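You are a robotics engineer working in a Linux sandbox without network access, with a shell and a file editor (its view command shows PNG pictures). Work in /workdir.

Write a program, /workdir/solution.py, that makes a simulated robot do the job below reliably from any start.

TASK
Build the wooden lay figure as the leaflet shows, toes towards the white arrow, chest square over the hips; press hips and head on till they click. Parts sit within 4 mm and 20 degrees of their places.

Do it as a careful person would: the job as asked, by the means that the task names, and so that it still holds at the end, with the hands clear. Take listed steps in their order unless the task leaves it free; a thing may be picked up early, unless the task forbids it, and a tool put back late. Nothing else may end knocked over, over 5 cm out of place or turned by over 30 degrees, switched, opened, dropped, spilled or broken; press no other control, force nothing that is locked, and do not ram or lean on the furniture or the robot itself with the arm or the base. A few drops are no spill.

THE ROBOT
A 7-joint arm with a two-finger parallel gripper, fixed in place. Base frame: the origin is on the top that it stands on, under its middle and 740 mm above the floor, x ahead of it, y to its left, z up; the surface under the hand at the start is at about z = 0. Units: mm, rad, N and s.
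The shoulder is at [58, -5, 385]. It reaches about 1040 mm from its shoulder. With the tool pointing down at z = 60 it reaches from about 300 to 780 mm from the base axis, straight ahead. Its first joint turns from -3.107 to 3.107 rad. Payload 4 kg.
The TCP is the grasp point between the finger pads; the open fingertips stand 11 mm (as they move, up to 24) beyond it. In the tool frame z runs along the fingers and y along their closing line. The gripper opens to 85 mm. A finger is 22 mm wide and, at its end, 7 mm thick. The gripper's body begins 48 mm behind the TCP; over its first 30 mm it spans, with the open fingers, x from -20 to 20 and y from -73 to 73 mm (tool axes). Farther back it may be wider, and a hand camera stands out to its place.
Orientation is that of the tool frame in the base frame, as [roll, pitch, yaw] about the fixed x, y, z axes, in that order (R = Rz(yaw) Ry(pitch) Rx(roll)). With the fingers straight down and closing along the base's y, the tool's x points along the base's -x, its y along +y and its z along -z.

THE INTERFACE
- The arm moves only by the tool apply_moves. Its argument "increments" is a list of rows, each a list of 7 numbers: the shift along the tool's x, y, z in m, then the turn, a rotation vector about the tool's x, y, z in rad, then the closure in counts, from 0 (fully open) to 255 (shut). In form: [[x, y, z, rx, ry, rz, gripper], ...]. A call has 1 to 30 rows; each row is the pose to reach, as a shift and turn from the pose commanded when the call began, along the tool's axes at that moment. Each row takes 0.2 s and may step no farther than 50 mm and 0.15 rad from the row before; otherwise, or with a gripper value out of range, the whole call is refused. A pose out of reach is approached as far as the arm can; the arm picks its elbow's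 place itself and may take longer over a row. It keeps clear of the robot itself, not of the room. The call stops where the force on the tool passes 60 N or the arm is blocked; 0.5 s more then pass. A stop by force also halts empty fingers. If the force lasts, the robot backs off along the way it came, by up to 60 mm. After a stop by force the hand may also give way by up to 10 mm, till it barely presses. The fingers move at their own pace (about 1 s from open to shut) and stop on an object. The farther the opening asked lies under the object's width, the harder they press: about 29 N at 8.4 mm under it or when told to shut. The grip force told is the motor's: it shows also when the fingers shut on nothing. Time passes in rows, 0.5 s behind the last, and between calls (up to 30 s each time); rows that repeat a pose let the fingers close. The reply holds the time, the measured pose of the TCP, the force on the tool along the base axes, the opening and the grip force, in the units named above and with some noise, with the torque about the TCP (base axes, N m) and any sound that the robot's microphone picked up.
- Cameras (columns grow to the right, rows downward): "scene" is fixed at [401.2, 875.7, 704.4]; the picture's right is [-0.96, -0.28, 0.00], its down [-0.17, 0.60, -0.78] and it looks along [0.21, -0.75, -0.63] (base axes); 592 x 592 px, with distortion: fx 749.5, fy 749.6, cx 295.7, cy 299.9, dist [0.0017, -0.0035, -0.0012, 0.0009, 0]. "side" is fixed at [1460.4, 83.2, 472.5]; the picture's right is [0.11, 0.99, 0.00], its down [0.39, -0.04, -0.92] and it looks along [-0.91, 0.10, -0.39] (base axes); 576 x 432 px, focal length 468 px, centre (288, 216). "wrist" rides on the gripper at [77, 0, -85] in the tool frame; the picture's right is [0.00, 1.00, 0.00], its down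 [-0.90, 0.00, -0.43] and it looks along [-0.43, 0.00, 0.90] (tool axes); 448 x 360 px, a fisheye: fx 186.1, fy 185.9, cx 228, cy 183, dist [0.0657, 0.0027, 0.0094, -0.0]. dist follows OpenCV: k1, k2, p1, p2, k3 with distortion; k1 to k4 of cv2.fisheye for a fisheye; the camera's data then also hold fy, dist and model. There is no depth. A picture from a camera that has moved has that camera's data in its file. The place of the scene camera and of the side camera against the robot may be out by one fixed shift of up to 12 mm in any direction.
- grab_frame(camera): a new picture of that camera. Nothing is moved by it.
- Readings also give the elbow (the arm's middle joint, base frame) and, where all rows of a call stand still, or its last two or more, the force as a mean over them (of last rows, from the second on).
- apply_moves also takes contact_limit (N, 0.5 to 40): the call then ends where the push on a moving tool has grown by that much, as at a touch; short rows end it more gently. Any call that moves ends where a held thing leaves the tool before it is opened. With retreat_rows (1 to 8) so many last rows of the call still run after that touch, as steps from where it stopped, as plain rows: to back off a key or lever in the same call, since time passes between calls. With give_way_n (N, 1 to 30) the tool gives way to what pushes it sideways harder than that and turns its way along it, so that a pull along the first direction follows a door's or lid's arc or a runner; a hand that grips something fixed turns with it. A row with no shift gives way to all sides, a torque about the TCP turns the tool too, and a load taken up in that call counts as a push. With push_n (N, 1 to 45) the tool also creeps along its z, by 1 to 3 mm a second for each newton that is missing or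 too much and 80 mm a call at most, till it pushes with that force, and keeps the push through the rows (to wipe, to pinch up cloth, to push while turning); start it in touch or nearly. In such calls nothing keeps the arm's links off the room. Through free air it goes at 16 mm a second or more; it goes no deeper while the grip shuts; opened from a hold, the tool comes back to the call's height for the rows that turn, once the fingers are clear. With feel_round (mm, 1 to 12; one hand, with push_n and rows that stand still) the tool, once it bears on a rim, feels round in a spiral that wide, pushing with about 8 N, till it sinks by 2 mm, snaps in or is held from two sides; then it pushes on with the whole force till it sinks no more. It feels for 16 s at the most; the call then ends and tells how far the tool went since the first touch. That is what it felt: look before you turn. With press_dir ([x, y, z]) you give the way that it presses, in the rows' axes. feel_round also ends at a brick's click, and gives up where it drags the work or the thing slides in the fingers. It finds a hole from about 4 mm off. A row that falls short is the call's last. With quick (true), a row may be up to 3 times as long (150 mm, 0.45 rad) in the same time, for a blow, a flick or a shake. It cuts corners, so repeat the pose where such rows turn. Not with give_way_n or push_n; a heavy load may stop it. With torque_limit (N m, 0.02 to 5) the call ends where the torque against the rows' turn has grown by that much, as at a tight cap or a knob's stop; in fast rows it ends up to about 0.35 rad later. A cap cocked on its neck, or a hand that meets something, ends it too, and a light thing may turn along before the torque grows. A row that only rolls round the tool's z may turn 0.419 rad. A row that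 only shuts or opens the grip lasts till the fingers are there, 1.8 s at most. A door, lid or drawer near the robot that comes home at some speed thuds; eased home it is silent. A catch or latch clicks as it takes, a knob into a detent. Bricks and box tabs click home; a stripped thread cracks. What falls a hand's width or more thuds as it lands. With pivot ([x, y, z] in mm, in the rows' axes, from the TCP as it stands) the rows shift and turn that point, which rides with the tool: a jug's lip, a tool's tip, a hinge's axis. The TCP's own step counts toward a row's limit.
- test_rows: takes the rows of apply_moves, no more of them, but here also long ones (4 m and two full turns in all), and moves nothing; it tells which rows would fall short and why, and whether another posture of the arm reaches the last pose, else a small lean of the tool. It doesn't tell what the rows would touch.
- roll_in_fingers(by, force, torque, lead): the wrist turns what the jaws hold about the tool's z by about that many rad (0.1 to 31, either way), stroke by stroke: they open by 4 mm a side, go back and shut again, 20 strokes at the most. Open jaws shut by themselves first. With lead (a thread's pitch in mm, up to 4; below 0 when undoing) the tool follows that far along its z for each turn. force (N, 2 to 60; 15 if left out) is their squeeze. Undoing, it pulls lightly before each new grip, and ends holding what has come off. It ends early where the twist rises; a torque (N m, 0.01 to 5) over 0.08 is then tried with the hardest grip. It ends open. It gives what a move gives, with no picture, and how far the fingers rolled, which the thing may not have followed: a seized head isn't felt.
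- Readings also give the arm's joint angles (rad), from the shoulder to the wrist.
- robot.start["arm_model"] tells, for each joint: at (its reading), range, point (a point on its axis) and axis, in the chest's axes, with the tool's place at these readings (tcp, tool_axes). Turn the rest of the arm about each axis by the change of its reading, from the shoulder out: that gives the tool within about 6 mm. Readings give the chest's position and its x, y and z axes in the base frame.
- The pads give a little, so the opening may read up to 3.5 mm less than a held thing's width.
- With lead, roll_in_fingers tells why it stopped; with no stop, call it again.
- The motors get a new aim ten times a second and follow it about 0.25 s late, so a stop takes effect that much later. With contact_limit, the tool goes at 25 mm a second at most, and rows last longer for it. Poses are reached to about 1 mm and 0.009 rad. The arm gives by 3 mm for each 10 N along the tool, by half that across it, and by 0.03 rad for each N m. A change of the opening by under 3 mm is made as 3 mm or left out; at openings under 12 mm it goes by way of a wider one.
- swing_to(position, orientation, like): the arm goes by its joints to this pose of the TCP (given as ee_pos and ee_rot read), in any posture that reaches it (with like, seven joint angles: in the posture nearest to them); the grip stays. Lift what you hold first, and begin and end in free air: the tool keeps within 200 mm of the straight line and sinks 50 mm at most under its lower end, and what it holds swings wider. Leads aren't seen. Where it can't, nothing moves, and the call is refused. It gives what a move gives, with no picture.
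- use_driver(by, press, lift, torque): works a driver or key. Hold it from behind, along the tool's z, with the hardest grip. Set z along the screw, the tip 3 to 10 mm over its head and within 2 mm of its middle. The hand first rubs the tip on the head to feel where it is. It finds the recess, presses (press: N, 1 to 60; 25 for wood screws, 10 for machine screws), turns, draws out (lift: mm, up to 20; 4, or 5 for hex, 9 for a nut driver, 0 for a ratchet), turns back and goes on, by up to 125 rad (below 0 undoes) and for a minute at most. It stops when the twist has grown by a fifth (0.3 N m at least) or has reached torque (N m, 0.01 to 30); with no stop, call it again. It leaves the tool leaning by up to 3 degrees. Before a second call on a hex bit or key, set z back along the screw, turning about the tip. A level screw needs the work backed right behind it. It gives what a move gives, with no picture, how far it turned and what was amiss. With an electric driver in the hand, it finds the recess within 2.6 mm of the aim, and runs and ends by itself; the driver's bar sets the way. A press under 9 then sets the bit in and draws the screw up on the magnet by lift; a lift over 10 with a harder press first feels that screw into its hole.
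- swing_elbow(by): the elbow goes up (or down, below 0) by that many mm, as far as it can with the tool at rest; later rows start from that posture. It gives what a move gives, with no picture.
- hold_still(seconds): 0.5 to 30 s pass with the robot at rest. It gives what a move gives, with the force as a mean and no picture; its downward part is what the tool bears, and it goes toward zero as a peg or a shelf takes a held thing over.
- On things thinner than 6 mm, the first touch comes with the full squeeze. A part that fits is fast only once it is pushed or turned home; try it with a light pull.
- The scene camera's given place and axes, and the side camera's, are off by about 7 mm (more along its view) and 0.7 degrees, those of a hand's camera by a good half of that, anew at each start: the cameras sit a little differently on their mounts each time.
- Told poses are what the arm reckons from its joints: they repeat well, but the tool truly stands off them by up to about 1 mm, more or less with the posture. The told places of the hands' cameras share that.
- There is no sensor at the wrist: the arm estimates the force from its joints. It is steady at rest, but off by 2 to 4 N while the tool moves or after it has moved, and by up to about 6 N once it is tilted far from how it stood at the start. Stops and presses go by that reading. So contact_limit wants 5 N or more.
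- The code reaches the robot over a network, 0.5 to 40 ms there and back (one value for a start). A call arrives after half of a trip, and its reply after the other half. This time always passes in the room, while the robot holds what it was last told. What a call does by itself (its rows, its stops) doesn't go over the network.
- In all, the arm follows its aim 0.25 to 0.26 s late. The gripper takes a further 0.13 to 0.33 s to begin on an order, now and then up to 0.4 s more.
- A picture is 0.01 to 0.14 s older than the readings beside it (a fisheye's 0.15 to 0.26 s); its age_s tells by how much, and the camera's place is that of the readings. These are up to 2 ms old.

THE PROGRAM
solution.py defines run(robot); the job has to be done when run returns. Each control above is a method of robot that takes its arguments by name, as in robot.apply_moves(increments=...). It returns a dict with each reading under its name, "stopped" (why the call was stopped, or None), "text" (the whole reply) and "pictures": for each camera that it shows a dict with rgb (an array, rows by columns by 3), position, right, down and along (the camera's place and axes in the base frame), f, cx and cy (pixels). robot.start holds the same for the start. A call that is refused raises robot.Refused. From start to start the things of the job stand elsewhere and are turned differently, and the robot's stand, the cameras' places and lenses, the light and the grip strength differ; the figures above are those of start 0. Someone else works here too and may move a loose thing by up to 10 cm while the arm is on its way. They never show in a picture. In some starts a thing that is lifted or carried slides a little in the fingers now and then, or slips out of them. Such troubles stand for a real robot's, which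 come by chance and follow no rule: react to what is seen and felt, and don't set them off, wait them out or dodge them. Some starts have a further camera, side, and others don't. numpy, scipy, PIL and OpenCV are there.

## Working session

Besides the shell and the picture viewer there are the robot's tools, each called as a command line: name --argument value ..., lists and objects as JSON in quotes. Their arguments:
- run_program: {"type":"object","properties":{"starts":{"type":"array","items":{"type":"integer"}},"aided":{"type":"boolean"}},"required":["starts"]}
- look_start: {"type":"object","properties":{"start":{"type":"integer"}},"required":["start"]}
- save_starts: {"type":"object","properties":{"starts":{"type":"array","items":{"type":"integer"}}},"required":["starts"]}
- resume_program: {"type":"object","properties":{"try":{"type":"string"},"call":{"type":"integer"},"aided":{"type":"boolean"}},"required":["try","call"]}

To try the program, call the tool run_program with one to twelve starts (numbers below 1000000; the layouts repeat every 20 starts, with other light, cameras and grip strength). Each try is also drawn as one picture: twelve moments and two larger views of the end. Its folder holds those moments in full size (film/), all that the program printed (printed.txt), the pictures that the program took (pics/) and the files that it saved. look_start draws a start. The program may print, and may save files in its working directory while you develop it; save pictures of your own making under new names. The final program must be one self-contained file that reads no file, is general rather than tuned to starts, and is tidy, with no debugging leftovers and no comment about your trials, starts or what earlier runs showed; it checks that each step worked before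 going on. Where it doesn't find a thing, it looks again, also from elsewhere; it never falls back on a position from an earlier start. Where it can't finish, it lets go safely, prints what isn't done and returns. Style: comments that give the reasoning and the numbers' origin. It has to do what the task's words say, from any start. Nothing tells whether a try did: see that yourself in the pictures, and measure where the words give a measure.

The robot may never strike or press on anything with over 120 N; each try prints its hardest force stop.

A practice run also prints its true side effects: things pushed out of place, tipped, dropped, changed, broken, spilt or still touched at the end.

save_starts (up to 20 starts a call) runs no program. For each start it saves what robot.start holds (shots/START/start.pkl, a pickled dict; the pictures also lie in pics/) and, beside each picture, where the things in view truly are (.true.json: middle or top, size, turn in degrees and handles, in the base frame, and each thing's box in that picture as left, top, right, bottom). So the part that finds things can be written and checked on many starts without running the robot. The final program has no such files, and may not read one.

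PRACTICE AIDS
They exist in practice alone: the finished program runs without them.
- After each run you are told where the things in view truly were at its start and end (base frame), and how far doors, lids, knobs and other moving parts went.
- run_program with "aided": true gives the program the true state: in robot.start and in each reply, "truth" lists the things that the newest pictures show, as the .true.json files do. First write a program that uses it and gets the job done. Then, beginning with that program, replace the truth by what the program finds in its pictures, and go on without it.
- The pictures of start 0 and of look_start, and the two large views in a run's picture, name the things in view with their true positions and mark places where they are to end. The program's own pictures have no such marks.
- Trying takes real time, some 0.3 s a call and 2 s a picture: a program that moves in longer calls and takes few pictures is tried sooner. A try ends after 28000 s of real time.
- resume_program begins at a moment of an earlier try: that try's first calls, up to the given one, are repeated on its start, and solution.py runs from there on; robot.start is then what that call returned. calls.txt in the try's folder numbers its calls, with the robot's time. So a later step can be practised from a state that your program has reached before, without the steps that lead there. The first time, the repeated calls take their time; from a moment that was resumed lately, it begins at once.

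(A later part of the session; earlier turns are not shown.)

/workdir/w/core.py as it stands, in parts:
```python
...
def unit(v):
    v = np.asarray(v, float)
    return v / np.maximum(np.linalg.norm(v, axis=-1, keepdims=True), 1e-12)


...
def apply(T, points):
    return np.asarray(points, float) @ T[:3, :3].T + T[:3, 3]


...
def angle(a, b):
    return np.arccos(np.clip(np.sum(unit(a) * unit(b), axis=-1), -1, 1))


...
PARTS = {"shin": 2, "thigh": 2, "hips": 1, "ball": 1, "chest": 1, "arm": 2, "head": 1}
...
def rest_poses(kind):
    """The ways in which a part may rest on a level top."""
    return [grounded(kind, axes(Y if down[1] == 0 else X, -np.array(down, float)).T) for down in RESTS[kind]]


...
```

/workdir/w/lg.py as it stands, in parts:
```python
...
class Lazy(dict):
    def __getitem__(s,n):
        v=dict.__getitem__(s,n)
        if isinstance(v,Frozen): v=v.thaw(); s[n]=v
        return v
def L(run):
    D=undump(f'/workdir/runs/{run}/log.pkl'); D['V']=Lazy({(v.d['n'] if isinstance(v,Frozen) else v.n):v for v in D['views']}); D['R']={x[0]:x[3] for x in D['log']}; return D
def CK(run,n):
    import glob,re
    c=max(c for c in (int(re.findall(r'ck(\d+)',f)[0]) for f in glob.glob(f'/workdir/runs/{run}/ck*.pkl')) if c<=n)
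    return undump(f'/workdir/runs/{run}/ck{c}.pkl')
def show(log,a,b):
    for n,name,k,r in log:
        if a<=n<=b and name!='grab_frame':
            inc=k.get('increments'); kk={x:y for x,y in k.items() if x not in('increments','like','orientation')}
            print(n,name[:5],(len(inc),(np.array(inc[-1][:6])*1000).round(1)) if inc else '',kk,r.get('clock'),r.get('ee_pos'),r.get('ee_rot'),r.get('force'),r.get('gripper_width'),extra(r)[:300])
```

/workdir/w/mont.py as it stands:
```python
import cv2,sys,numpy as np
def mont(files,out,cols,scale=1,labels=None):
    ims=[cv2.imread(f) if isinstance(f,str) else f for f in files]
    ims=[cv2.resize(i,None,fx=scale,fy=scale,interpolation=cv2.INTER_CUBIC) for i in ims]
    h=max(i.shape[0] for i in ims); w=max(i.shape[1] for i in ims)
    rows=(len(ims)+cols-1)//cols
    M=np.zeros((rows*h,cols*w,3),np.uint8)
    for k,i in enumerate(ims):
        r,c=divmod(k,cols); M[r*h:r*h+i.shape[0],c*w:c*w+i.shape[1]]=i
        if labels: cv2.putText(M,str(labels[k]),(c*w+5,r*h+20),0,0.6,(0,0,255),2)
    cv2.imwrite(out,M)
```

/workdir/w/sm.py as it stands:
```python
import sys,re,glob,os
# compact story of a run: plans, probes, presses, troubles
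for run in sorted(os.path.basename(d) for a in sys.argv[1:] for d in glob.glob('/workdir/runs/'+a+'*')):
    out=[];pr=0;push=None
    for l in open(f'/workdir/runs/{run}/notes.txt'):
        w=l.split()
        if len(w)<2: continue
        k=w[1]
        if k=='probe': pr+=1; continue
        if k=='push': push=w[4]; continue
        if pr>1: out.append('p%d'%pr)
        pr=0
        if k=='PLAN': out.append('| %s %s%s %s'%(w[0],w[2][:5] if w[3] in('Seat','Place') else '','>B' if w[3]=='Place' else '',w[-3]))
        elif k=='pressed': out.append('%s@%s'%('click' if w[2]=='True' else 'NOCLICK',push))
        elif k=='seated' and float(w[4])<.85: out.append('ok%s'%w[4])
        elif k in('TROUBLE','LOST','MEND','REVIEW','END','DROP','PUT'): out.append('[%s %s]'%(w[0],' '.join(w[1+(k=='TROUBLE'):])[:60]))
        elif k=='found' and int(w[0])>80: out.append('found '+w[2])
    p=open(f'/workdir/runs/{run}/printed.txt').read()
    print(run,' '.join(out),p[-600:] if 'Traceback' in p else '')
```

```bash
cd /workdir; python w/sm.py 018 | cut -c1-1300; awk '$1>=728 && $1<=850' runs/018_start89/notes.txt | cut -c1-170
```

```text
018_start80 | 62 shin L29,29 | 113 shin>B L15,14 | 146 shin L22,22 | 197 thigh L0,0 | 247 thigh L7,7 | 298 hips>B L30,36 | 327 hips L46,52 click@7.5 | 383 ball L0,0 ok0.64 [462 REVIEW 6] | 462 chest L0,0 | 512 arm>B L1,1 | 541 arm L58,30 | 592 arm L14,74 | 641 head L30,67 click@3.5 [726 REVIEW 5] [726 END] 
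018_start83 | 63 shin L29,30 | 112 shin L22,22 | 163 thigh L6,7 | 214 thigh L7,7 | 262 hips>B L23,11 | 291 hips L46,52 click@10.5 | 352 ball L1,0 ok0.64 [434 REVIEW 6] | 434 chest L0,0 | 485 arm>B L1,1 | 515 arm L58,30 | 568 arm L9,7 p2 | 627 arm>B L24,30 | 658 arm L58,30 | 710 head L17,67 click@0.6 [797 REVIEW 5] [797 END] 
018_start84 | 76 shin>B L32,31 | 108 shin L58,30 | 162 shin>B L0,0 | 194 shin L29,29 | 245 thigh L7,7 | 299 thigh L22,22 | 353 hips L38,60 click@9.1 | 413 ball L28,29 | 466 chest L0,0 | 518 arm>B L32,1 | 549 arm L58,30 | 600 arm L9,7 p3 | 665 arm L20,74 | 718 head L17,60 click@2.7 [805 REVIEW 5] [805 END] 
018_start85 | 59 shin L22,22 | 109 shin L22,22 | 158 thigh L14,14 [181 a swing ended early (the held thing left the tool; the comma] [183 LOST thigh] [183 the thigh slipped out of the fingers] [195 LOST thigh] found thigh found thigh | 195 thigh L4,90 p4 | 259 thigh>B L14,14 | 292 thigh>B L7,7 | 319 thigh>B L37,57 | 350 thigh L5,90 ok0.84 | 404 hips>B L1,6 | 436 hips L46,52 click@9.6 | 496 ball L35,37 | 551 chest L0,0 | 607 arm L57,30 | 663 arm L59,30 | 717 head L32,45 click@0.7 [795 REVIEW 5] [795 END] 
018_start86 | 61 shin L29,30 | 110 shin L30,29 | 162 thigh L7,7 | 215 thigh L7,7 | 267 hips L58,45 click@10.9 | 328 ball L3,0 | 380 chest L0,0 | 433 arm L13,74 | 487 arm>B L17,22 | 525 arm L58,30 | 575 head L3,74 [589 the head does not lie as was thought] | 589 head L1,82 p2 click@8.6 [682 REVIEW 5] [682 END] 
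018_start88 | 62 shin L29,30 | 112 shin L22,22 | 162 thigh L2,82 p2 ok0.82 | 218 thigh L0,0 | 271 hips>B L21,8 | 300 hips L61,37 p2 click@4.6 | 385 ball L3,0 ok0.71 | 433 chest L0,0 | 487 arm>B L1,1 | 519 arm L58,30 p2 | 575 arm>B L8,8 [601 a swing ended early (the held thing left the tool; the comma] [603 LOST arm] [603 the arm slipped out of the fingers] found arm | 619 arm>B L2,1 [636 LOST arm] [636 the arm does not lie as was thought] found arm | 653 arm>B L3,1 [682 a swing ended early (the held thing left the tool; the comma] [684 LOST arm] [684 the arm slipped out of the fingers] found arm | 701 arm>B L1,1 [725 a swing ended early (the held thing left the tool; the comma] [727 LOST arm] [727 the arm slipped out of the fingers] found arm | 744 arm>B L13,13 | 774 arm L58,30 [823 MEND chest 0.0 5.64 False] | 823  L0,0 | 834 head L0,74 [850 the head does not lie as was thought] | 850 head L5,74 click@4.3 [937 REVIEW 5] [937 MEND arm 0.0 -9.58 False] | 937  L2,2 [993 REVIEW 5] [993 END] 
018_start89 | 63 shin L22,22 | 114 shin L30,30 | 164 thigh L0,0 | 212 thigh L0,0 | 260 hips>B L2,6 | 288 hips L61,37 click@6.5 | 349 ball L1,0 ok0.66 [429 REVIEW 6] | 429 chest L0,0 | 481 arm L12,74 [506 a swing ended early (the held thing left the tool; the comma] [508 LOST arm] [508 the arm slipped out of the fingers] found arm | 522 arm L13,74 | 576 arm>B L13,13 | 608 arm L58,30 p3 | 664 head>B L20,20 | 695 head L15,59 p9 NOCLICK@2.7 ok0.14 [842 REVIEW 5] [842 LOST head] [869 REVIEW 5] [892 the robot refused a swing (it found no way there; nothing mo] [917 REVIEW 5] found head [935 MEND chest 0.0 -6.62 False] | 935  L14,14 ok0.76 [965 MEND arm 0.0 -20.0 False] | 965  L9,9 [976 the arm does not lie as was thought] [976 MEND arm 0.0 -20.26 False] | 976  L2,2 | 1003 head>B L2,36 | 1035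 head L15,60 [1040 LOST head] [1040 something has been moved] found head | 1052 head L19,60 click@6.1 ok0.82 [1142 REVIEW 5] [1142 END] 
018_start91 | 63 shin>B L3,1 | 93 shin L58,29 | 147 shin L29,29 | 202 thigh L0,0 | 253 thigh L7,7 | 302 hips L46,52 click@10.5 | 362 ball L2,0 | 413 chest L7,7 | 463 arm L22,67 | 519 arm L2,0 | 571 arm>B L6,6 | 603 arm L58,30 | 654 head L22,60 click@4.0 ok0.8 [741 REVIEW 5] [741 END] 
018_start93 | 62 shin L29,29 | 113 hips>B L12,6 | 143 shin L29,29 | 195 thigh L0,0 | 246 thigh L7,7 | 295 hips>B L6,6 | 324 hips L46,52 click@12.7 | 385 ball>B L45,45 [403 the ball does not lie as was thought] | 403 ball L37,37 | 454 chest L1,0 | 511 arm L10,90 p3 | 582 arm L9,7 p2 | 642 arm>B L2,1 | 675 arm L58,30 | 729 head L10,67 click@1.3 [813 REVIEW 5] [813 END] 
018_start95 | 63 shin L30,30 ok0.83 | 115 shin L22,22 | 169 thigh L0,0 | 219 thigh L0,0 | 271 hips L40,52 click@9.5 | 331 ball L2,0 | 383 chest L7,7 | 435 arm L51,37 p14 [542 the arm did not find its way in] [544 PUT arm Place 0.45] | 553 arm L58,30 [604 MEND chest 0.0 -8.13 False] | 604  L0,0 | 634 arm L9,7 p2 | 684 arm>B L34,36 | 714 arm L58,30 | 765 head L28,52 click@6.0 [858 REVIEW 5] [858 MEND chest 0.0 3.85 False] | 858  L45,45 [872 END] 
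018_start96 | 62 shin L30,29 | 112 shin L22,22 | 164 thigh L7,7 | 214 thigh L15,14 | 266 hips L40,52 click@10.6 | 329 ball L1,0 | 380 chest L0,0 | 431 arm L50,37 [455 LOST arm] [455 the arm slipped out of the fingers] found arm | 469 arm L51,37 [492 the fingers did not get hold of the arm] | 492 arm L51,37 [496 LOST arm] [496 something has been moved] found arm | 512 arm>B L3,1 | 543 arm L58,30 [548 LOST arm] [548 something has been moved] found arm | 562 arm L58,30 [583 LOST arm] [583 the arm slipped out of the fingers] found arm | 597 arm L28,60 [622 a swing ended early (the held thing left the tool; the comma] [624 LOST arm] [624 the arm slipped out of the fingers] found arm | 675 arm L51,37 | 727 arm>B L26,26 [758 LOST arm] [758 the arm slipped out of the fingers] found arm | 812 arm>B L0,6 | 842 arm L58,30 | 892 head L14,75 [907 the head does not lie as was thought] | 907 head L13,67 [925 the fingers did not get hold of the head] | 925 head L12,82 [939 the head does not lie as was thought] | 939 head>B L16,32 [953 the head does not lie as was thought] | 953 head L14,75 click@6.6 ok0.67 [1052 REVIEW 5] [1052 MEND chest 0.0 -7.14 False] | 1052  L44,44 [1110 REVIEW 5] [1110 MEND arm 0.0 7.79 False] | 1110  L2,2 [1124 MEND arm 0.0 13.63 False] | 1124  L2,2 [1185 REVIEW 5] [1185 
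728  hold 1.0 51.0 [ 0.37 -0.    0.16] [-0.03 -0.06 -0.05] 27.2
728  follow 3 0.95 354.0 [-0.7   0.17 -0.55] [-0.03  0.01 -0.4 ]
731  hold 0.98 51.0 [-0.    0.03  0.02] [-0.    0.1  -0.01] 27.2
731  follow 4 0.93 456.0 [-0.08  0.08 -0.09] [-0.02  0.01 -0.34]
733  probe [-0.2  0.   0. ] True [-0.61  0.39  0.3 ] [1.1, -1.6, 3.1]
734   push 1.0 0.07 2.4 False
735   push 2.0 0.04 4.3 False
736   push 3.0 0.46 6.6 False
737   push 4.0 0.78 7.3 False
738   push 5.0 1.16 7.5 False
739   push 6.0 1.8 8.8 False
740   push 7.0 2.52 11.4 False
744  probe [0.6 0.  0. ] True [ 0.68 -1.41 -0.2 ] [1.1, -3.8, 2.6]
745   push 1.0 -0.0 2.2 False
746   push 2.0 0.04 4.3 False
747   push 3.0 0.05 6.1 False
748   push 4.0 0.65 7.9 False
749   push 5.0 0.82 9.3 False
750   push 6.0 0.92 10.9 False
754  probe [0.2 0.4 0. ] True [ 0.68 -1.11 -0.2 ] [0.4, -3.6, 2.6]
755   push 1.0 0.0 1.9 False
756   push 2.0 0.04 4.0 False
757   push 3.0 0.1 6.1 False
758   push 4.0 0.2 7.7 False
759   push 5.0 0.96 8.3 False
760   push 6.0 1.42 10.2 False
764  probe [-0.2  0.4  0. ] True [ 0.88 -1.31 -0.4 ] [1.6, -2.7, 1.6]
767  probe [-0.2  0.4  0. ] True [ 0.48  0.39 -0.4 ] [-1.0, -2.1, 1.9]
770  probe [ 0.6 -0.8  0. ] True [-0.82 -0.91 -0.5 ] [0.5, -2.4, 1.5]
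773  probe [-1.8  0.   0. ] True [-0.31  2.09 -1.11] [1.6, -4.2, 2.3]
774   push 1.0 -0.03 1.5 False
775   push 2.0 -0.03 3.5 False
776   push 3.0 0.04 6.0 False
777   push 4.0 0.27 7.3 False
778   push 5.0 0.55 9.1 False
779   push 6.0 0.81 9.1 False
780   push 7.0 1.66 10.2 False
784  probe [-1.4 -1.2  0. ] True [-2.12  1.29 -0.8 ] [0.3, -4.5, 1.6]
785   push 1.0 0.02 2.2 False
786   push 2.0 0.12 4.3 False
787   push 3.0 0.39 5.2 False
788   push 4.0 0.39 7.6 False
789   push 5.0 1.29 9.2 False
790   push 6.0 1.67 9.3 False
791   push 7.0 2.69 10.0 False
795  probe [-1.   1.2  0. ] False [ 0.78  1.29 -4.3 ] [-1.5, -0.5, 1.2]
796   push 1.0 1.01 1.0 False
797   push 2.0 2.36 0.5 False
798   push 3.0 2.5 1.9 False
799   push 4.0 3.24 2.4 False
800   push 5.0 4.26 2.4 False
801   push 6.0 4.77 3.0 False
802   push 7.0 7.23 2.7 False
803  pressed False [-0.6  2.4 -3.3] [-0.8, -3.0, 3.7]
814  follow 3 0.54 633.0 [ 0.13 -0.24  0.05] [-0.    0.02 -0.19]
814  follow 3 0.63 651.0 [ 0.32 -0.35  0.33] [-0.01  0.03 -7.5 ]
814   exam head 3 3 0.14 95.0 [0. 0.] 0.0 0.0
814  seated head 3 0.14 95.0
842 REVIEW 5
842  follow 5 0.66 2219.0 [ 0.42  0.52 -0.41] [-0.    0.    0.51]
842  follow 5 0.64 2222.0 [ 0.38  0.54 -0.41] [ 0.   -0.    0.42]
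842   exam shin 5 1 0.91 187.0 [-0.3 -0.4] 0.0 4.78
842   exam shin 5 1 0.89 183.0 [-0.05  0.5 ] 0.0 16.43
842   exam thigh 5 1 0.81 115.0 [-0.17 -0.47] 0.0 -0.0
842   exam thigh 5 1 0.8 94.0 [0.1  0.49] 0.0 -0.0
842   exam hips 5 1 0.92 110.0 [-0.22  0.26] 0.0 0.0
842   exam ball 5 1 0.9 69.0 [0.14 0.38] 0.0 0.0
842   exam chest 5 18 0.83 128.0 [ 0.29 -0.4 ] 0.0 0.81
842   exam arm 5 1 0.88 368.0 [-0.13 -0.48] 0.0 -1.3
842   exam arm 5 1 0.82 382.0 [-0.19  0.37] 0.0 -20.91
842   exam head 5 3 0.27 120.0 [0. 0.] 0.0 0.0
842  follow 5 0.79 2226.0 [-0.09 -0.09 -0.11] [-0.05  0.02 -0.27]
842  follow 5 0.8 2225.0 [-0.08 -0.08 -0.12] [-0.05  0.02 -0.3 ]
842   exam shin 5 1 0.93 175.0 [-0.34 -0.37] 0.0 4.82
842   exam shin 5 1 0.92 191.0 [0.21 0.45] 0.0 14.79
842   exam thigh 5 1 0.85 104.0 [-0.16 -0.47] 0.0 -0.0
842   exam thigh 5 1 0.91 94.0 [0.2  0.46] 0.0 -0.0
842   exam hips 5 1 0.93 114.0 [-0.13  0.11] 0.0 0.0
842   exam ball 5 1 0.91 70.0 [0.18 0.47] 0.0 0.0
842   exam chest 5 1 0.81 133.0 [ 0.37 -0.32] 0.0 -1.39
842   exam arm 5 1 0.89 369.0 [-0.2  -0.46] 0.0 0.01
842   exam arm 5 1 0.84 380.0 [-0.1   0.49] 0.0 -20.72
842   exam head 5 3 0.29 128.0 [0. 0.] 0.0 0.0
842 LOST head
842   exam head 5 3 0.29 128.0 [0. 0.] 0.0 0.0
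```

```bash
cd /workdir/w; export OMP_NUM_THREADS=1 OPENBLAS_NUM_THREADS=1; python - <<'E'
from lg import *
D=L('018_start89'); V=D['V']; ns=[n for n in V if 712<=n<=816]; print(ns)
job=CK('018_start89',695)
ims=[]
for n in ns:
    v=V[n]; t=D['R'][n].get('truth')
    print(n,[(x['name'],x.get('middle'),x.get('turn',x.get('turned'))) for x in t if any(k in x['name'] for k in('head','hips','stand'))] if t else None)
    ims.append(cv2.resize(v.rgb[...,::-1],None,fx=1,fy=1))
print(D['R'][ns[0]]['truth'][0])
v=V[731]; a=cv2.resize(v.rgb[120:330,130:330,::-1],None,fx=3,fy=3,interpolation=cv2.INTER_CUBIC)
v=V[ns[-1]]; b=cv2.resize(v.rgb[60:270,130:330,::-1],None,fx=3,fy=3,interpolation=cv2.INTER_CUBIC)
cv2.imwrite('a.png',np.hstack([a,b]))
show(D['log'],730,734)
E
```

```text
[716, 722, 725, 728, 731, 808, 811, 814]
716 [('figure hips', None, None), ('figure head', None, None), ('figure stand', None, None)]
722 [('figure hips', None, None), ('figure head', None, None), ('figure stand', None, None)]
725 [('figure hips', None, None), ('figure head', None, None), ('figure stand', None, None)]
728 [('figure hips', None, None), ('figure head', None, None), ('figure stand', None, None)]
731 [('figure hips', None, None), ('figure head', None, None), ('figure stand', None, None)]
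808 [('figure hips', None, None), ('figure head', None, None), ('figure stand', None, None)]
811 [('figure hips', None, None), ('figure head', None, None), ('figure stand', None, None)]
814 [('figure hips', None, None), ('figure head', None, None), ('figure stand', None, None)]
{'name': 'figure shin', 'centre': [475.0, 257.0, 56.0], 'size': [18.0, 39.0, 62.0], 'yaw': 89.0, 'tilt': 0, 'foot_top_z': [25.0, 87.0]}
730 hold_  {'seconds': 0.5} 1004.1 [467.2, 257.7, 291.7] [-3.136, -1.054, 1.824] [1.0, -2.5, 1.4] 27.2 
732 apply (1, array([-5.7,  0.3,  4.1, -2. , -2.9,  0.2])) {} 1005.4 [466.8, 258.0, 284.9] [-3.14, -1.054, 1.827] [2.0, -1.9, 1.4] 27.2 
733 apply (9, array([-6.9,  0. ,  4. ,  0. , -0. , -0. ])) {'contact_limit': 5} 1007.1 [466.7, 258.2, 282.1] [3.138, -1.051, 1.831] [1.1, -1.6, 3.1] 27.2 stopped in row 6: the force on the tool changed by as much as was asked; the commanded pose now lies on the row's line, as far along as the tool got
734 apply (1, array([-0.7, -0. ,  0.8,  0. ,  0. ,  0. ])) {} 1007.9 [467.0, 258.5, 282.1] [3.14, -1.051, 1.831] [-0.2, -2.3, 5.5] 27.2 
```

View /workdir/w/a.png

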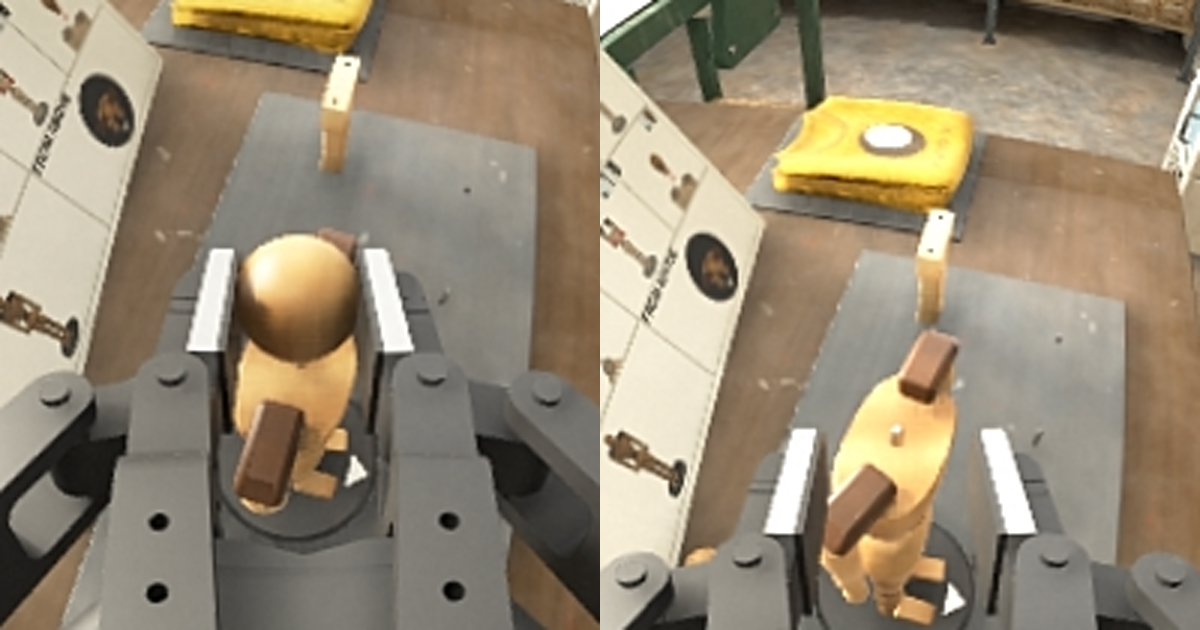

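```bash
cd /workdir/w; export OMP_NUM_THREADS=1 OPENBLAS_NUM_THREADS=1; python - <<'E'
from lg import *
import glob,os
for run in sorted(os.path.basename(d) for d in glob.glob('/workdir/runs/01[78]_*')):
    N=[l.split() for l in open(f'/workdir/runs/{run}/notes.txt')]
    D=L(run)
    cur=None
    for i,w in enumerate(N):
        if len(w)>3 and w[1]=='PLAN': cur=(w[2],w[3],w[-3],int(w[0])); first=True
        if len(w)>1 and w[1]=='probe' and cur and cur[0]=='head' and first:
            first=False; n=int(w[0]); m=max(k for k in D['V'] if k<n)
            t={x['name']:x for x in D['R'][m]['truth']}
            np_=0
            for x in N[i:]:
                if len(x)>1 and x[1]=='probe': np_+=1
                if len(x)>1 and x[1] in('pressed','TROUBLE'): break
            h=t.get('figure head',{}); v=D['V'][m]
            ray=unit(v.eye-np.array(h['centre']))
            pose=v.carried[0].pose
            print(run,cur,'probes',np_,'true tilt',h.get('tilt'),'belief %.1f'%np.degrees(angle(pose[:3,2],Z)),'centre err',np.array(h['centre'])-apply(pose,21.5*Z),'sight %.0f'%np.degrees(angle(ray,Z)), ' '.join(w[7:]))
E
```

```text
017_start61 ('head', 'Seat', 'L15,60', 708) probes 1 true tilt 4 belief 0.4 centre err [-0.97  1.5  -0.7 ] sight 24 -0.09 -3.07] [0.9, -1.5, -0.6]
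017_start62 ('head', 'Seat', 'L6,82', 1331) probes 1 true tilt 4 belief 0.2 centre err [-1.13  1.6   0.59] sight 46 0.25 -0.69 -0.35] [-0.2, -1.0, 0.5]
017_start64 ('head', 'Seat', 'L16,60', 977) probes 1 true tilt 4 belief 0.2 centre err [ 0.18  1.26 -0.86] sight 22 -0.33 -3.08] [-5.2, 2.7, 7.0]
017_start67 ('head', 'Seat', 'L31,45', 731) probes 1 true tilt 5 belief 0.1 centre err [-0.72 -0.26  0.16] sight 11 1.02 -3.58] [-0.3, 4.5, 3.1]
017_start70 ('head', 'Seat', 'L10,90', 743) probes 1 true tilt 4 belief 0.1 centre err [-0.69  0.59 -0.92] sight 49 -0.07 -2.79] [-1.2, -0.4, 3.2]
017_start72 ('head', 'Seat', 'L13,67', 801) probes 1 true tilt 5 belief 0.4 centre err [0.23 0.22 0.55] sight 30 0.05 -0.31 -3.55] [0.2, -0.4, 4.2]
017_start74 ('head', 'Seat', 'L23,52', 679) probes 1 true tilt 4 belief 0.1 centre err [ 0.43  1.06 -1.16] sight 16 0.53 -0.84 -2.32] [0.7, -1.1, 3.0]
017_start77 ('head', 'Seat', 'L24,59', 672) probes 1 true tilt 4 belief 0.8 centre err [-0.24  0.36  0.75] sight 24 -0.14 -3.57] [0.7, -0.9, 4.3]
017_start78 ('head', 'Seat', 'L17,60', 679) probes 1 true tilt 5 belief 0.7 centre err [-0.14  0.78 -0.64] sight 23 0.12 0.02 -3.1 ] [-1.7, -1.5, 3.7]
017_start79 ('head', 'Seat', 'L2,74', 647) probes 1 true tilt 4 belief 0.2 centre err [-0.99  0.99 -0.69] sight 36 0.5 0.32 -2.09] [-2.2, 1.0, 4.2]
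018_start80 ('head', 'Seat', 'L30,67', 641) probes 1 true tilt 3 belief 0.2 centre err [-0.26 -1.2  -0.16] sight 28 [ 0.25 0.34 -3.61] [-0.8, -1.1, -1.6]
018_start83 ('head', 'Seat', 'L17,67', 710) probes 1 true tilt 4 belief 0.3 centre err [-1.21  0.21  0.01] sight 29 [-0.06 -0.09 -2.41] [-1.6, -0.4, 7.9]
018_start84 ('head', 'Seat', 'L17,60', 718) probes 1 true tilt 4 belief 0.2 centre err [-0.52  0.22 -0.43] sight 21 [ 0.3 -0.13 -2.87] [0.9, 0.4, 4.2]
018_start85 ('head', 'Seat', 'L32,45', 717) probes 1 true tilt 4 belief 0.2 centre err [-1.28  0.82 -0.44] sight 9 [ 0.52 -0.58 -2.44] [3.9, -1.4, 9.1]
018_start86 ('head', 'Seat', 'L1,82', 589) probes 2 true tilt 4 belief 0.9 centre err [ 0.1  -2.74 -0.97] sight 45 [ 0.4 -0.1 0.62] [-0.2, 3.4, -1.3]
018_start88 ('head', 'Seat', 'L5,74', 850) probes 1 true tilt 4 belief 0.3 centre err [-0.21  0.58 -0.12] sight 36 [ 0.09 0.41 -3.61] [0.9, -1.8, 5.8]
018_start89 ('head', 'Seat', 'L15,59', 695) probes 9 true tilt 4 belief 0.2 centre err [-0.47  1.85 -0.41] sight 23 [-0.61 0.39 0.3 ] [1.1, -1.6, 3.1]
018_start89 ('head', 'Seat', 'L19,60', 1052) probes 1 true tilt 5 belief 0.7 centre err [ 0.1   1.69 -0.39] sight 22 [-0.12 0.02 -1.68] [1.4, -1.0, 1.6]
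018_start91 ('head', 'Seat', 'L22,60', 654) probes 1 true tilt 3 belief 0.9 centre err [-0.62  0.36  0.93] sight 96 [ 0.24 -0.42 -3.81] [2.7, -1.9, 2.5]
018_start93 ('head', 'Seat', 'L10,67', 729) probes 1 true tilt 3 belief 0.0 centre err [-0.53 -0.5   0.24] sight 30 [ 0.61 0.24 -2.53] [-0.1, 0.9, 5.2]
018_start95 ('head', 'Seat', 'L28,52', 765) probes 1 true tilt 4 belief 0.2 centre err [ 1.25 -0.38  0.02] sight 87 [-0.54 -0.26 -2.91] [-1.4, -0.8, 0.6]
018_start96 ('head', 'Seat', 'L14,75', 953) probes 1 true tilt 5 belief 0.3 centre err [ 1.67 -0.64 -2.12] sight 109 [ 0.73 0.4 -1.51] [0.5, 2.1, 1.9]
```

```bash
cd /workdir/w; export OMP_NUM_THREADS=1 OPENBLAS_NUM_THREADS=1; python - <<'E'
from lg import *
import glob,os
from collections import defaultdict
NAME={'ball':'figure waist ball'}
R=defaultdict(list); S=defaultdict(list)
for run in sorted(os.path.basename(d) for d in glob.glob('/workdir/runs/01[78]_*')):
    N=[l.split() for l in open(f'/workdir/runs/{run}/notes.txt')]
    D=L(run); cur=None
    for i,w in enumerate(N):
        if len(w)>3 and w[1]=='PLAN': cur=(w[2],w[3],w[-3],int(w[0])); first=True
        if len(w)>1 and w[1]=='probe' and cur and first:
            first=False; n=int(w[0]); m=max(k for k in D['V'] if k<n); v=D['V'][m]
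            if not v.carried: continue
            b=v.carried[0]
            c=[x for x in D['R'][m]['truth'] if x['name']==NAME.get(b.kind,'figure '+b.kind)]
            if not c: continue
            h=min(c,key=lambda x:np.linalg.norm(np.array(x['centre'])-b.middle))
            np_=0
            for x in N[i:]:
                if len(x)>1 and x[1]=='probe': np_+=1
                if len(x)>1 and x[1] in('pressed','TROUBLE','down','seated'): break
            R[b.kind].append('%s/%s%s'%(h.get('tilt'),cur[2][1:],'' if np_==1 else '(p%d)'%np_))
    m=min(k for k in D['V'])
    for m in list(D['V'])[:8]:
        for x in D['R'][m]['truth']:
            if x['name'].startswith('figure'): S[x['name'],run,tuple(x['centre'])]=x.get('tilt')
    last=D['R'][max(D['V'])]['truth']
    R['end'].append([x.get('tilt') for x in last if x['name'] in('figure head','figure arm')])
for k,v in R.items(): print(k,*v)
T=defaultdict(list)
for k,t in S.items(): T[k[0]].append(t)
for k,v in T.items(): print(k,sorted(set(v)))
for k in PARTS: print(k,[round(np.degrees(angle(p[:3,2],Z)),1) for p in rest_poses(k)])
E
```

```text
shin 0/29,30 1/22,22 1/29,30 1/29,30 1/58,30 0/22,22 1/30,29 0/22,22 1/58,29 1/22,22 0/58,29 1/22,22 1/43,45 3/22,22 1/29,30 1/22,22 0/5,82 1/22,22 0/29,30 0/30,29 0/22,22 1/30,29 1/29,29 0/22,22 0/29,30 1/22,22 1/58,30 1/29,29 0/22,22 3/22,22 1/29,30 1/30,29 1/29,30 1/22,22 1/22,22 1/30,30 0/58,29 1/29,29 1/29,29 0/29,29 1/30,30 1/22,22 0/30,29 0/22,22
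thigh 0/0,0 1/15,14 1/0,0 2/0,0 1/7,7 0/21,22 0/9,74 1/0,0 0/0,0 1/23,22 0/0,0 1/8,7 1/0,0 0/7,7 0/7,7 1/0,0 1/7,7 0/0,0 0/7,7 1/7,7 1/0,0 1/1,0 1/0,0 1/7,7 0/6,7 1/7,7 1/7,7 0/22,22 2/4,90(p4) 0/5,90 1/7,7 1/7,7 0/2,82(p2) 2/0,0 1/0,0 0/0,0 1/0,0 0/7,7 0/0,0 1/7,7 0/0,0 1/0,0 1/7,7 1/15,14
hips 0/46,52 0/46,52(p36) 1/38,60 1/53,45(p4) 2/38,60 3/53,45 2/60,37 0/61,37 0/46,52 1/33,60 2/46,52 1/46,52 1/38,60 0/46,52 0/58,45 1/61,37(p2) 1/61,37 0/46,52 1/46,52 0/40,52 0/40,52
ball 1/1,0 171/1,0(p6) 5/27,29 4/3,0 3/2,0 0/6,7 1/6,7 174/3,0 1/21,22 3/1,0 2/0,0 1/1,0 2/28,29 8/35,37 2/3,0 2/3,0 1/1,0 1/2,0 4/37,37 1/2,0 1/1,0
chest 0/0,0 1/7,7 1/1,0(p2) 1/0,0 0/0,0 1/0,0 0/0,0 1/1,0 1/7,7 1/0,0 0/0,0 0/0,0 1/0,0 0/0,0 1/0,0 0/0,0 1/0,0 1/7,7 1/1,0 1/7,7 0/0,0
arm 1/58,30 1/58,30 2/13,75 0/2,0 0/58,30 1/58,30 2/2,0 1/51,37(p2) 1/2,0 2/19,74(p3) 1/58,30 1/2,0 1/14,74 0/58,30(p2) 3/13,75(p3) 1/58,30 0/13,74 1/58,30 3/58,30(p3) 1/13,75 1/58,29(p2) 1/58,30 1/2,0(p2) 0/58,30 1/58,30 0/2,0 0/52,37 0/58,30 0/14,74 1/58,30 1/9,7(p2) 0/58,30 1/58,30 0/9,7(p3) 0/20,74 1/57,30 0/59,30 1/13,74 0/58,30 1/58,30(p2) 0/58,30 1/13,74 1/58,30(p3) 0/22,67 0/2,0 2/58,30 2/10,90(p3) 1/9,7(p2) 0/58,30 0/51,37(p14) 2/58,30 1/9,7(p2) 2/58,30 1/51,37 0/58,30
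head 4/15,60 4/6,82 4/16,60 5/31,45 4/10,90 5/13,67 4/23,52 4/24,59 5/17,60 4/2,74 3/30,67 4/17,67 4/17,60 4/32,45 4/1,82(p2) 4/5,74 4/15,59(p9) 5/19,60 3/22,60 3/10,67 4/28,52 5/14,75
end [2, 2, 2] [2, 2, 1] [2, 2, 5] [2, 2, 2] [2, 2, 1] [89, 88, 76] [2, 2, 2] [2, 2, 1] [2, 2, 2] [2, 2, 4] [2, 2, 1] [2, 2, 2] [2, 2, 1] [2, 2, 0] [2, 2, 1] [2, 2, 1] [2, 2, 1] [2, 2, 4] [2, 2, 3] [2, 2, 1] [2, 2, 3] [2, 2, 3]
figure shin [0, 88]
figure thigh [0, 85]
figure waist ball [0, 39]
figure chest [0]
figure arm [84, 87, 88, 89, 97]
figure hips [92, 93, 96, 99, 101, 103, 104, 105]
figure head [74, 76, 77, 96]
figure stand [0]
shin [np.float64(0.0), np.float64(88.3), np.float64(88.3)]
thigh [np.float64(0.0), np.float64(84.9), np.float64(180.0)]
hips [np.float64(98.5), np.float64(0.0)]
ball [np.float64(0.0), np.float64(90.0)]
chest [np.float64(0.0), np.float64(80.4), np.float64(180.0)]
arm [np.float64(88.9), np.float64(88.9)]
head [np.float64(76.0), np.float64(0.0)]
```

```bash
cd /workdir/w; export OMP_NUM_THREADS=1 OPENBLAS_NUM_THREADS=1; cat ../src/i_parts.py; python - <<'E'
from lg import *
import glob,os
for run in sorted(os.path.basename(d) for d in glob.glob('/workdir/runs/018_*')):
    D=L(run); out=[]
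    for m in sorted(D['V']):
        if m<500: continue
        f=dict.__getitem__(D['V'],m); car=(f.d if isinstance(f,Frozen) else f.__dict__).get('carried')
        if car and car[0].kind=='head':
            h=[x for x in D['R'][m]['truth'] if x['name']=='figure head']
            if h: z=car[0].pose[:3,2]; out.append('%d: %s/%.1f yaw %s/%.1f'%(m,h[0]['tilt'],np.degrees(angle(z,Z)),h[0]['yaw'],np.degrees(np.arctan2(z[1],z[0]))))
    print(run,' | '.join(out[:1]+out[-1:]))
print(h)
E
```

```text
# --------------------------------------------------------------------------
# Finding the parts: try their outlines all over the table, then fit the likeliest places.
# Only edges count, since light and colour cast can give wood, board and table the same colour.
# --------------------------------------------------------------------------

# 300 directions spread evenly over the sphere, on a spiral that turns by the golden angle.
SIGHTS = np.array([np.sqrt(1 - z * z) * heading(2.39996 * k) + z * Z for k, z in enumerate(np.linspace(-1, 1, 300))])
SLANTS = 12  # edge directions that are told apart
PAD = 60     # px round an edge map, for outlines that leave the picture


@functools.lru_cache(maxsize=None)
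def outline_table(kind):
    """For each of SIGHTS, 40 points of the part's outline and 40 just outside them; thin steel counts a third."""
    shape, table = SHAPES[kind], []
    for sight in SIGHTS:
        points, normals, colours = shape.outline(shape.middle + 280 * sight, 0.006)
        keep = np.flatnonzero((colours != "steel") | (np.arange(len(points)) % 3 == 0))
        keep = keep[np.linspace(0, len(keep) - 1, 40).astype(int)]
        table.append([points[keep], points[keep] + 0.5 * normals[keep]])
    return np.array(table)


def edge_maps(view):
    """For each slant, how surely (0 to 250) such an edge lies within a pixel; all edges well above the grain count alike."""
    lab, field = cv2.GaussianBlur(view.lab, (0, 0), 0.6), view.open_field()
    slope = np.gradient(lab, axis=1) + 1j * np.gradient(lab, axis=0)
    power = (np.abs(slope) ** 2).sum(2)
    # Squaring doubles the angle, so that it doesn't matter which side of an edge is the brighter.
    edges = (slope ** 2).sum(2) / (ndimage.maximum_filter(power, 5) + 4 * np.median(power[field]) + 1e-3)
    edges = np.pad(edges * field, PAD)
    maps = [np.maximum((edges * np.exp(-2j * np.pi * k / SLANTS)).real - 0.6 * np.abs(edges), 0) / 0.4 for k in range(SLANTS)]
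    return np.uint8(250 * ndimage.maximum_filter(np.array(maps), (1, 3, 3)))


def turned_rests(kind):
    """A part's rest poses at all yaws that look different, in steps that move its ends by 5 mm."""
    poses = []
    for rest in rest_poses(kind):
        upright = abs(rest[2, 2]) > 0.9
        full = 0.1 if upright and kind in ROUND else np.pi if upright and kind in TWINS else 2 * np.pi
        poses += [turn(Z * yaw) @ rest for yaw in np.arange(0, full, 5 / SHAPES[kind].radius)]
    return np.array(poses)


def scan(kind, maps, board, low, high):
    """Poses of a part in a box (low and high x and y in the board's frame), best supported by edges first.

    The box is cut into tiles of 45 mm, over which an outline keeps its shape and only shifts.
    """
    poses, table, found = turned_rests(kind), outline_table(kind), []
    for corner in grid(np.arange(low[0], high[0], 45), np.arange(low[1], high[1], 45), [0]):
        spots = corner + grid(range(0, 45, 3), range(0, 45, 3), [0])
        # Near the board's rim a part may lie half on it.
        spots[:, 2] = BOARD_TOP * np.clip(0.5 + (BOARD_HALF - np.abs(spots[:, :2])).min(1) / 30, 0, 1)
        spots = apply(board.pose, spots)
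        middle, score = spots.mean(0), 0
        views = nearest_views(maps, middle, 4)
        if len(views) < 2:
            continue
        for view in views:
            outlines = table[((view.eye - middle) @ poses[:, :3, :3] @ SIGHTS.T).argmax(1)]
            uv = view.project(outlines @ poses[:, None, :3, :3].swapaxes(2, 3) + poses[:, None, None, :3, 3] + middle)
            slants = np.round(np.angle((uv[:, 1] - uv[:, 0]) @ [1, 1j]) * SLANTS / np.pi) % SLANTS
            edges = maps[view]
            cells = np.round(uv[:, 0] + PAD) @ [1, edges.shape[2]] + slants * edges[0].size
            moves = np.round(view.project(spots + 15 * Z) - view.project(middle + 15 * Z)) @ [1, edges.shape[2]]
            score = score + edges.take(np.int32(cells)[..., None] + np.int32(moves), mode="clip").sum(1, np.int32)
        found += [(score[i].max() / len(views), shift(spots[score[i].argmax()]) @ poses[i])
                  for i in np.argsort(-score.max(1))[:12]]
    return np.array([pose for _, pose in sorted(found, key=lambda one: -one[0])]).reshape(-1, 4, 4)


def pose_gap(kind, pose, poses):
    """How far the ends of a part lie apart between poses; turns that leave it looking the same don't count."""
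    shape = SHAPES[kind]
    ends = shape.middle + shape.half * np.vstack([np.eye(3), -np.eye(3)])[[2, 5] if kind in ROUND else slice(None)]
    gaps = [np.linalg.norm(ends @ poses[..., :3, :3].swapaxes(-1, -2) + poses[..., None, :3, 3] - apply(pose @ twin, ends),
                           axis=-1).max(-1) for twin in TWINS.get(kind, [np.eye(4)])]
    return np.min(gaps, 0)


def nearest_views(views, point, count=5):
    """The nearest pictures that show the point; past the second, none from much farther off than the first."""
    seeing = sorted(((np.linalg.norm(view.eye - point), view) for view in views if view.shows(point[None], 12)[0]),
                    key=lambda pair: pair[0])
    return [view for i, (distance, view) in enumerate(seeing[:count]) if i < 2 or distance < 1.55 * seeing[0][0]]


def rivals(body):
    """Poses that fill nearly the same room as the body's, and so may be mistaken for it."""
    if body.kind == "arm":
        others = [turn(Z * roll, LIMB_X * X) for roll in np.radians([30, 60, 120, 150, 180, 210, 240, 300, 330])]
        others += [shift(6 * Z), shift(-6 * Z), turn(np.pi * X, -41 * Z), turn(np.pi * Y, [LIMB_X, 0, -41])]
    elif body.kind == "shin":
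        others = [turn(Z * roll) for roll in np.arange(1, 6) * np.pi / 3]
    elif body.kind in ("head", "ball"):
        middle = (27 if body.kind == "head" else 8) * Z
        others = [turn(tilt * heading(k * np.pi / 2), middle) for tilt in (0.35, 0.8) for k in range(4)]
    else:
        others = [turn(np.pi * X, 13 * Z if body.kind == "hips" else body.shape.middle)]
    return [Body(body.kind, body.pose @ other) for other in others]


def best_fit(body, views, others):
    """Fit the body and its rivals to the pictures, and keep the pose that matches best."""
    before = body.pose
    for _ in range(3):
        tried = [body] + rivals(body)
        matches = [fit([one], views, others, (4, 3, 2, 2), (4, 0.2))[0] for one in tried]
        best = int(np.argmax(np.add(matches, 0.01 * (np.arange(len(tried)) == 0))))
        body.pose, body.match = tried[best].pose, matches[best]
        if best == 0:
            break
    body.pose = nearest_alike(body.kind, body.pose, before)
    return body


def tidy(part):
    """Give a round part the frame that rest_poses would: the ball's z axis up, and a lying one's y axis up."""
    if part.kind == "ball" and part.pose[2, 2] < 0:
        part.pose = part.pose @ TWINS["ball"][1]
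    if part.kind in ROUND and abs(part.pose[2, 2]) < 0.99:
        part.pose = axes(Z, part.pose[:3, 2], part.pose[:3, 3])
    return part


def best_guess(kind, poses, count, views, others):
    """Fit the first count distinct poses that are free of the other bodies; gives the best match, or None."""
    tried = []
    while len(tried) < count and len(poses):
        body = Body(kind, poses[0])
        poses = poses[pose_gap(kind, body.pose, poses) > 0.25 * body.shape.radius]
        if not any(body.overlaps(other) for other in others):
            body.match = fit([body], nearest_views(views, body.middle), others, (4, 3, 2, 2), (4, 0.2))[0]
            tried.append(body)
    tried = [body for body in tried if body.match > 0.5 and body.seen > 40]
    best = max(tried, key=lambda body: body.match, default=None)
    return best and tidy(best_fit(best, nearest_views(views, best.middle), others))


def find_parts(views, board, low, high, wanted, known):
    """The wanted parts (a list of kinds) that are found in the box, and the best guess at each kind that is not.

    A true part shows an edge along 80% of its outline or more; clutter gives 60% at the most.
    """
    maps = {view: edge_maps(view) for view in views}
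    poses = {kind: scan(kind, maps, board, low, high) for kind in set(wanted)}
    found, guesses, wanted = [], {}, list(wanted)
    # A small part's outline may fit a piece of a large one, so the large and the plain cases go first.
    for good, count in ((0.88, 5), (0.7, 14)):
        for kind in ("chest", "hips", "shin", "thigh", "head", "arm", "ball"):
            while kind in wanted:
                best = guesses[kind] = best_guess(kind, poses[kind], count, views, known + found)
                if not best or best.match < good or any(best.overlaps(other) for other in known + found):
                    break
                found.append(best)
                wanted.remove(kind)
    return found, [guesses[kind] for kind in set(wanted) if guesses[kind]]


def yellow_map(view):
    """Where the picture shows yellow cloth, whose green is nearer to its red than that of wood."""
    logs = log_colour(view, 0.7)
    yellow = np.uint8((logs @ [-1, 2, -1] > 0.36) | (np.exp(logs) @ [-1, 2, -1] > 42))
    yellow = cv2.morphologyEx(yellow, cv2.MORPH_OPEN, np.ones((9, 9)))
    return ndimage.binary_fill_holes(cv2.morphologyEx(yellow, cv2.MORPH_CLOSE, np.ones((15, 15))))


def find_cloth(views, board):
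    """Points all over the yellow shirts, which are under 70 mm high, and a low rim of 16 mm for the board under them."""
    ticks = np.arange(-680, 681, 8.0), np.arange(-230, 380, 8.0), np.arange(6, 71, 8.0)
    points = apply(board.pose, grid(*ticks))
    # Cloth is where the pictures agree on yellow; near ones count more.
    values = np.array([on_picture(view, yellow_map(view), points) for view in views])
    weights = np.isfinite(values) / np.array([np.linalg.norm(points - view.eye, axis=1) ** 3 for view in views])
    cloth = ((weights * np.nan_to_num(values)).sum(0) > 0.55 * weights.sum(0)) & (np.isfinite(values).sum(0) > 1)
    cloth = cloth.reshape([len(t) for t in ticks])
    # It lies on the table, and covers more of it than the largest part does (35 cells).
    patches = ndimage.label(ndimage.binary_opening(cloth[..., :3].any(2), np.ones((3, 3))))[0]
    cloth &= ((patches > 0) & (np.bincount(patches.ravel())[patches] > 50))[..., None]
    cloth = np.flip(np.logical_or.accumulate(np.flip(cloth, 2), 2), 2)
    cloth[..., 0] = ndimage.binary_dilation(cloth[..., 0], np.ones((5, 5)))
    return points[(cloth & ~ndimage.binary_erosion(cloth)).ravel()]


018_start80 666: 96/98.5 yaw -179.0/91.6 | 681: 3/0.2 yaw 167.0/99.8
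018_start83 731: 76/80.3 yaw -18.0/-151.9 | 747: 4/0.3 yaw -74.0/161.2
018_start84 743: 76/80.2 yaw 150.0/73.5 | 758: 4/0.2 yaw 121.0/70.7
018_start85 739: 76/80.0 yaw 130.0/-2.8 | 754: 4/0.2 yaw -103.0/-178.7
018_start86 610: 76/80.7 yaw -64.0/164.0 | 628: 4/0.9 yaw 105.0/20.2
018_start88 871: 76/80.4 yaw -9.0/-143.3 | 887: 4/0.3 yaw -75.0/-99.9
018_start89 686: 76/78.8 yaw 74.0/-9.6 | 1089: 5/0.7 yaw -123.0/-88.8
018_start91 676: 76/77.9 yaw -25.0/-162.0 | 692: 3/0.9 yaw -75.0/163.0
018_start93 750: 76/79.8 yaw 87.0/-43.0 | 766: 3/0.0 yaw -106.0/170.6
018_start95 787: 75/79.0 yaw -10.0/-127.5 | 801: 4/0.2 yaw -102.0/176.5
018_start96 974: 76/78.0 yaw 142.0/18.6 | 994: 5/0.3 yaw -103.0/-62.6
[{'name': 'figure head', 'centre': [467.0, 368.0, 276.0], 'size': [28.0, 28.0, 43.0], 'yaw': -103.0, 'tilt': 5, 'foot_top_z': [253.0, 299.0]}]
```

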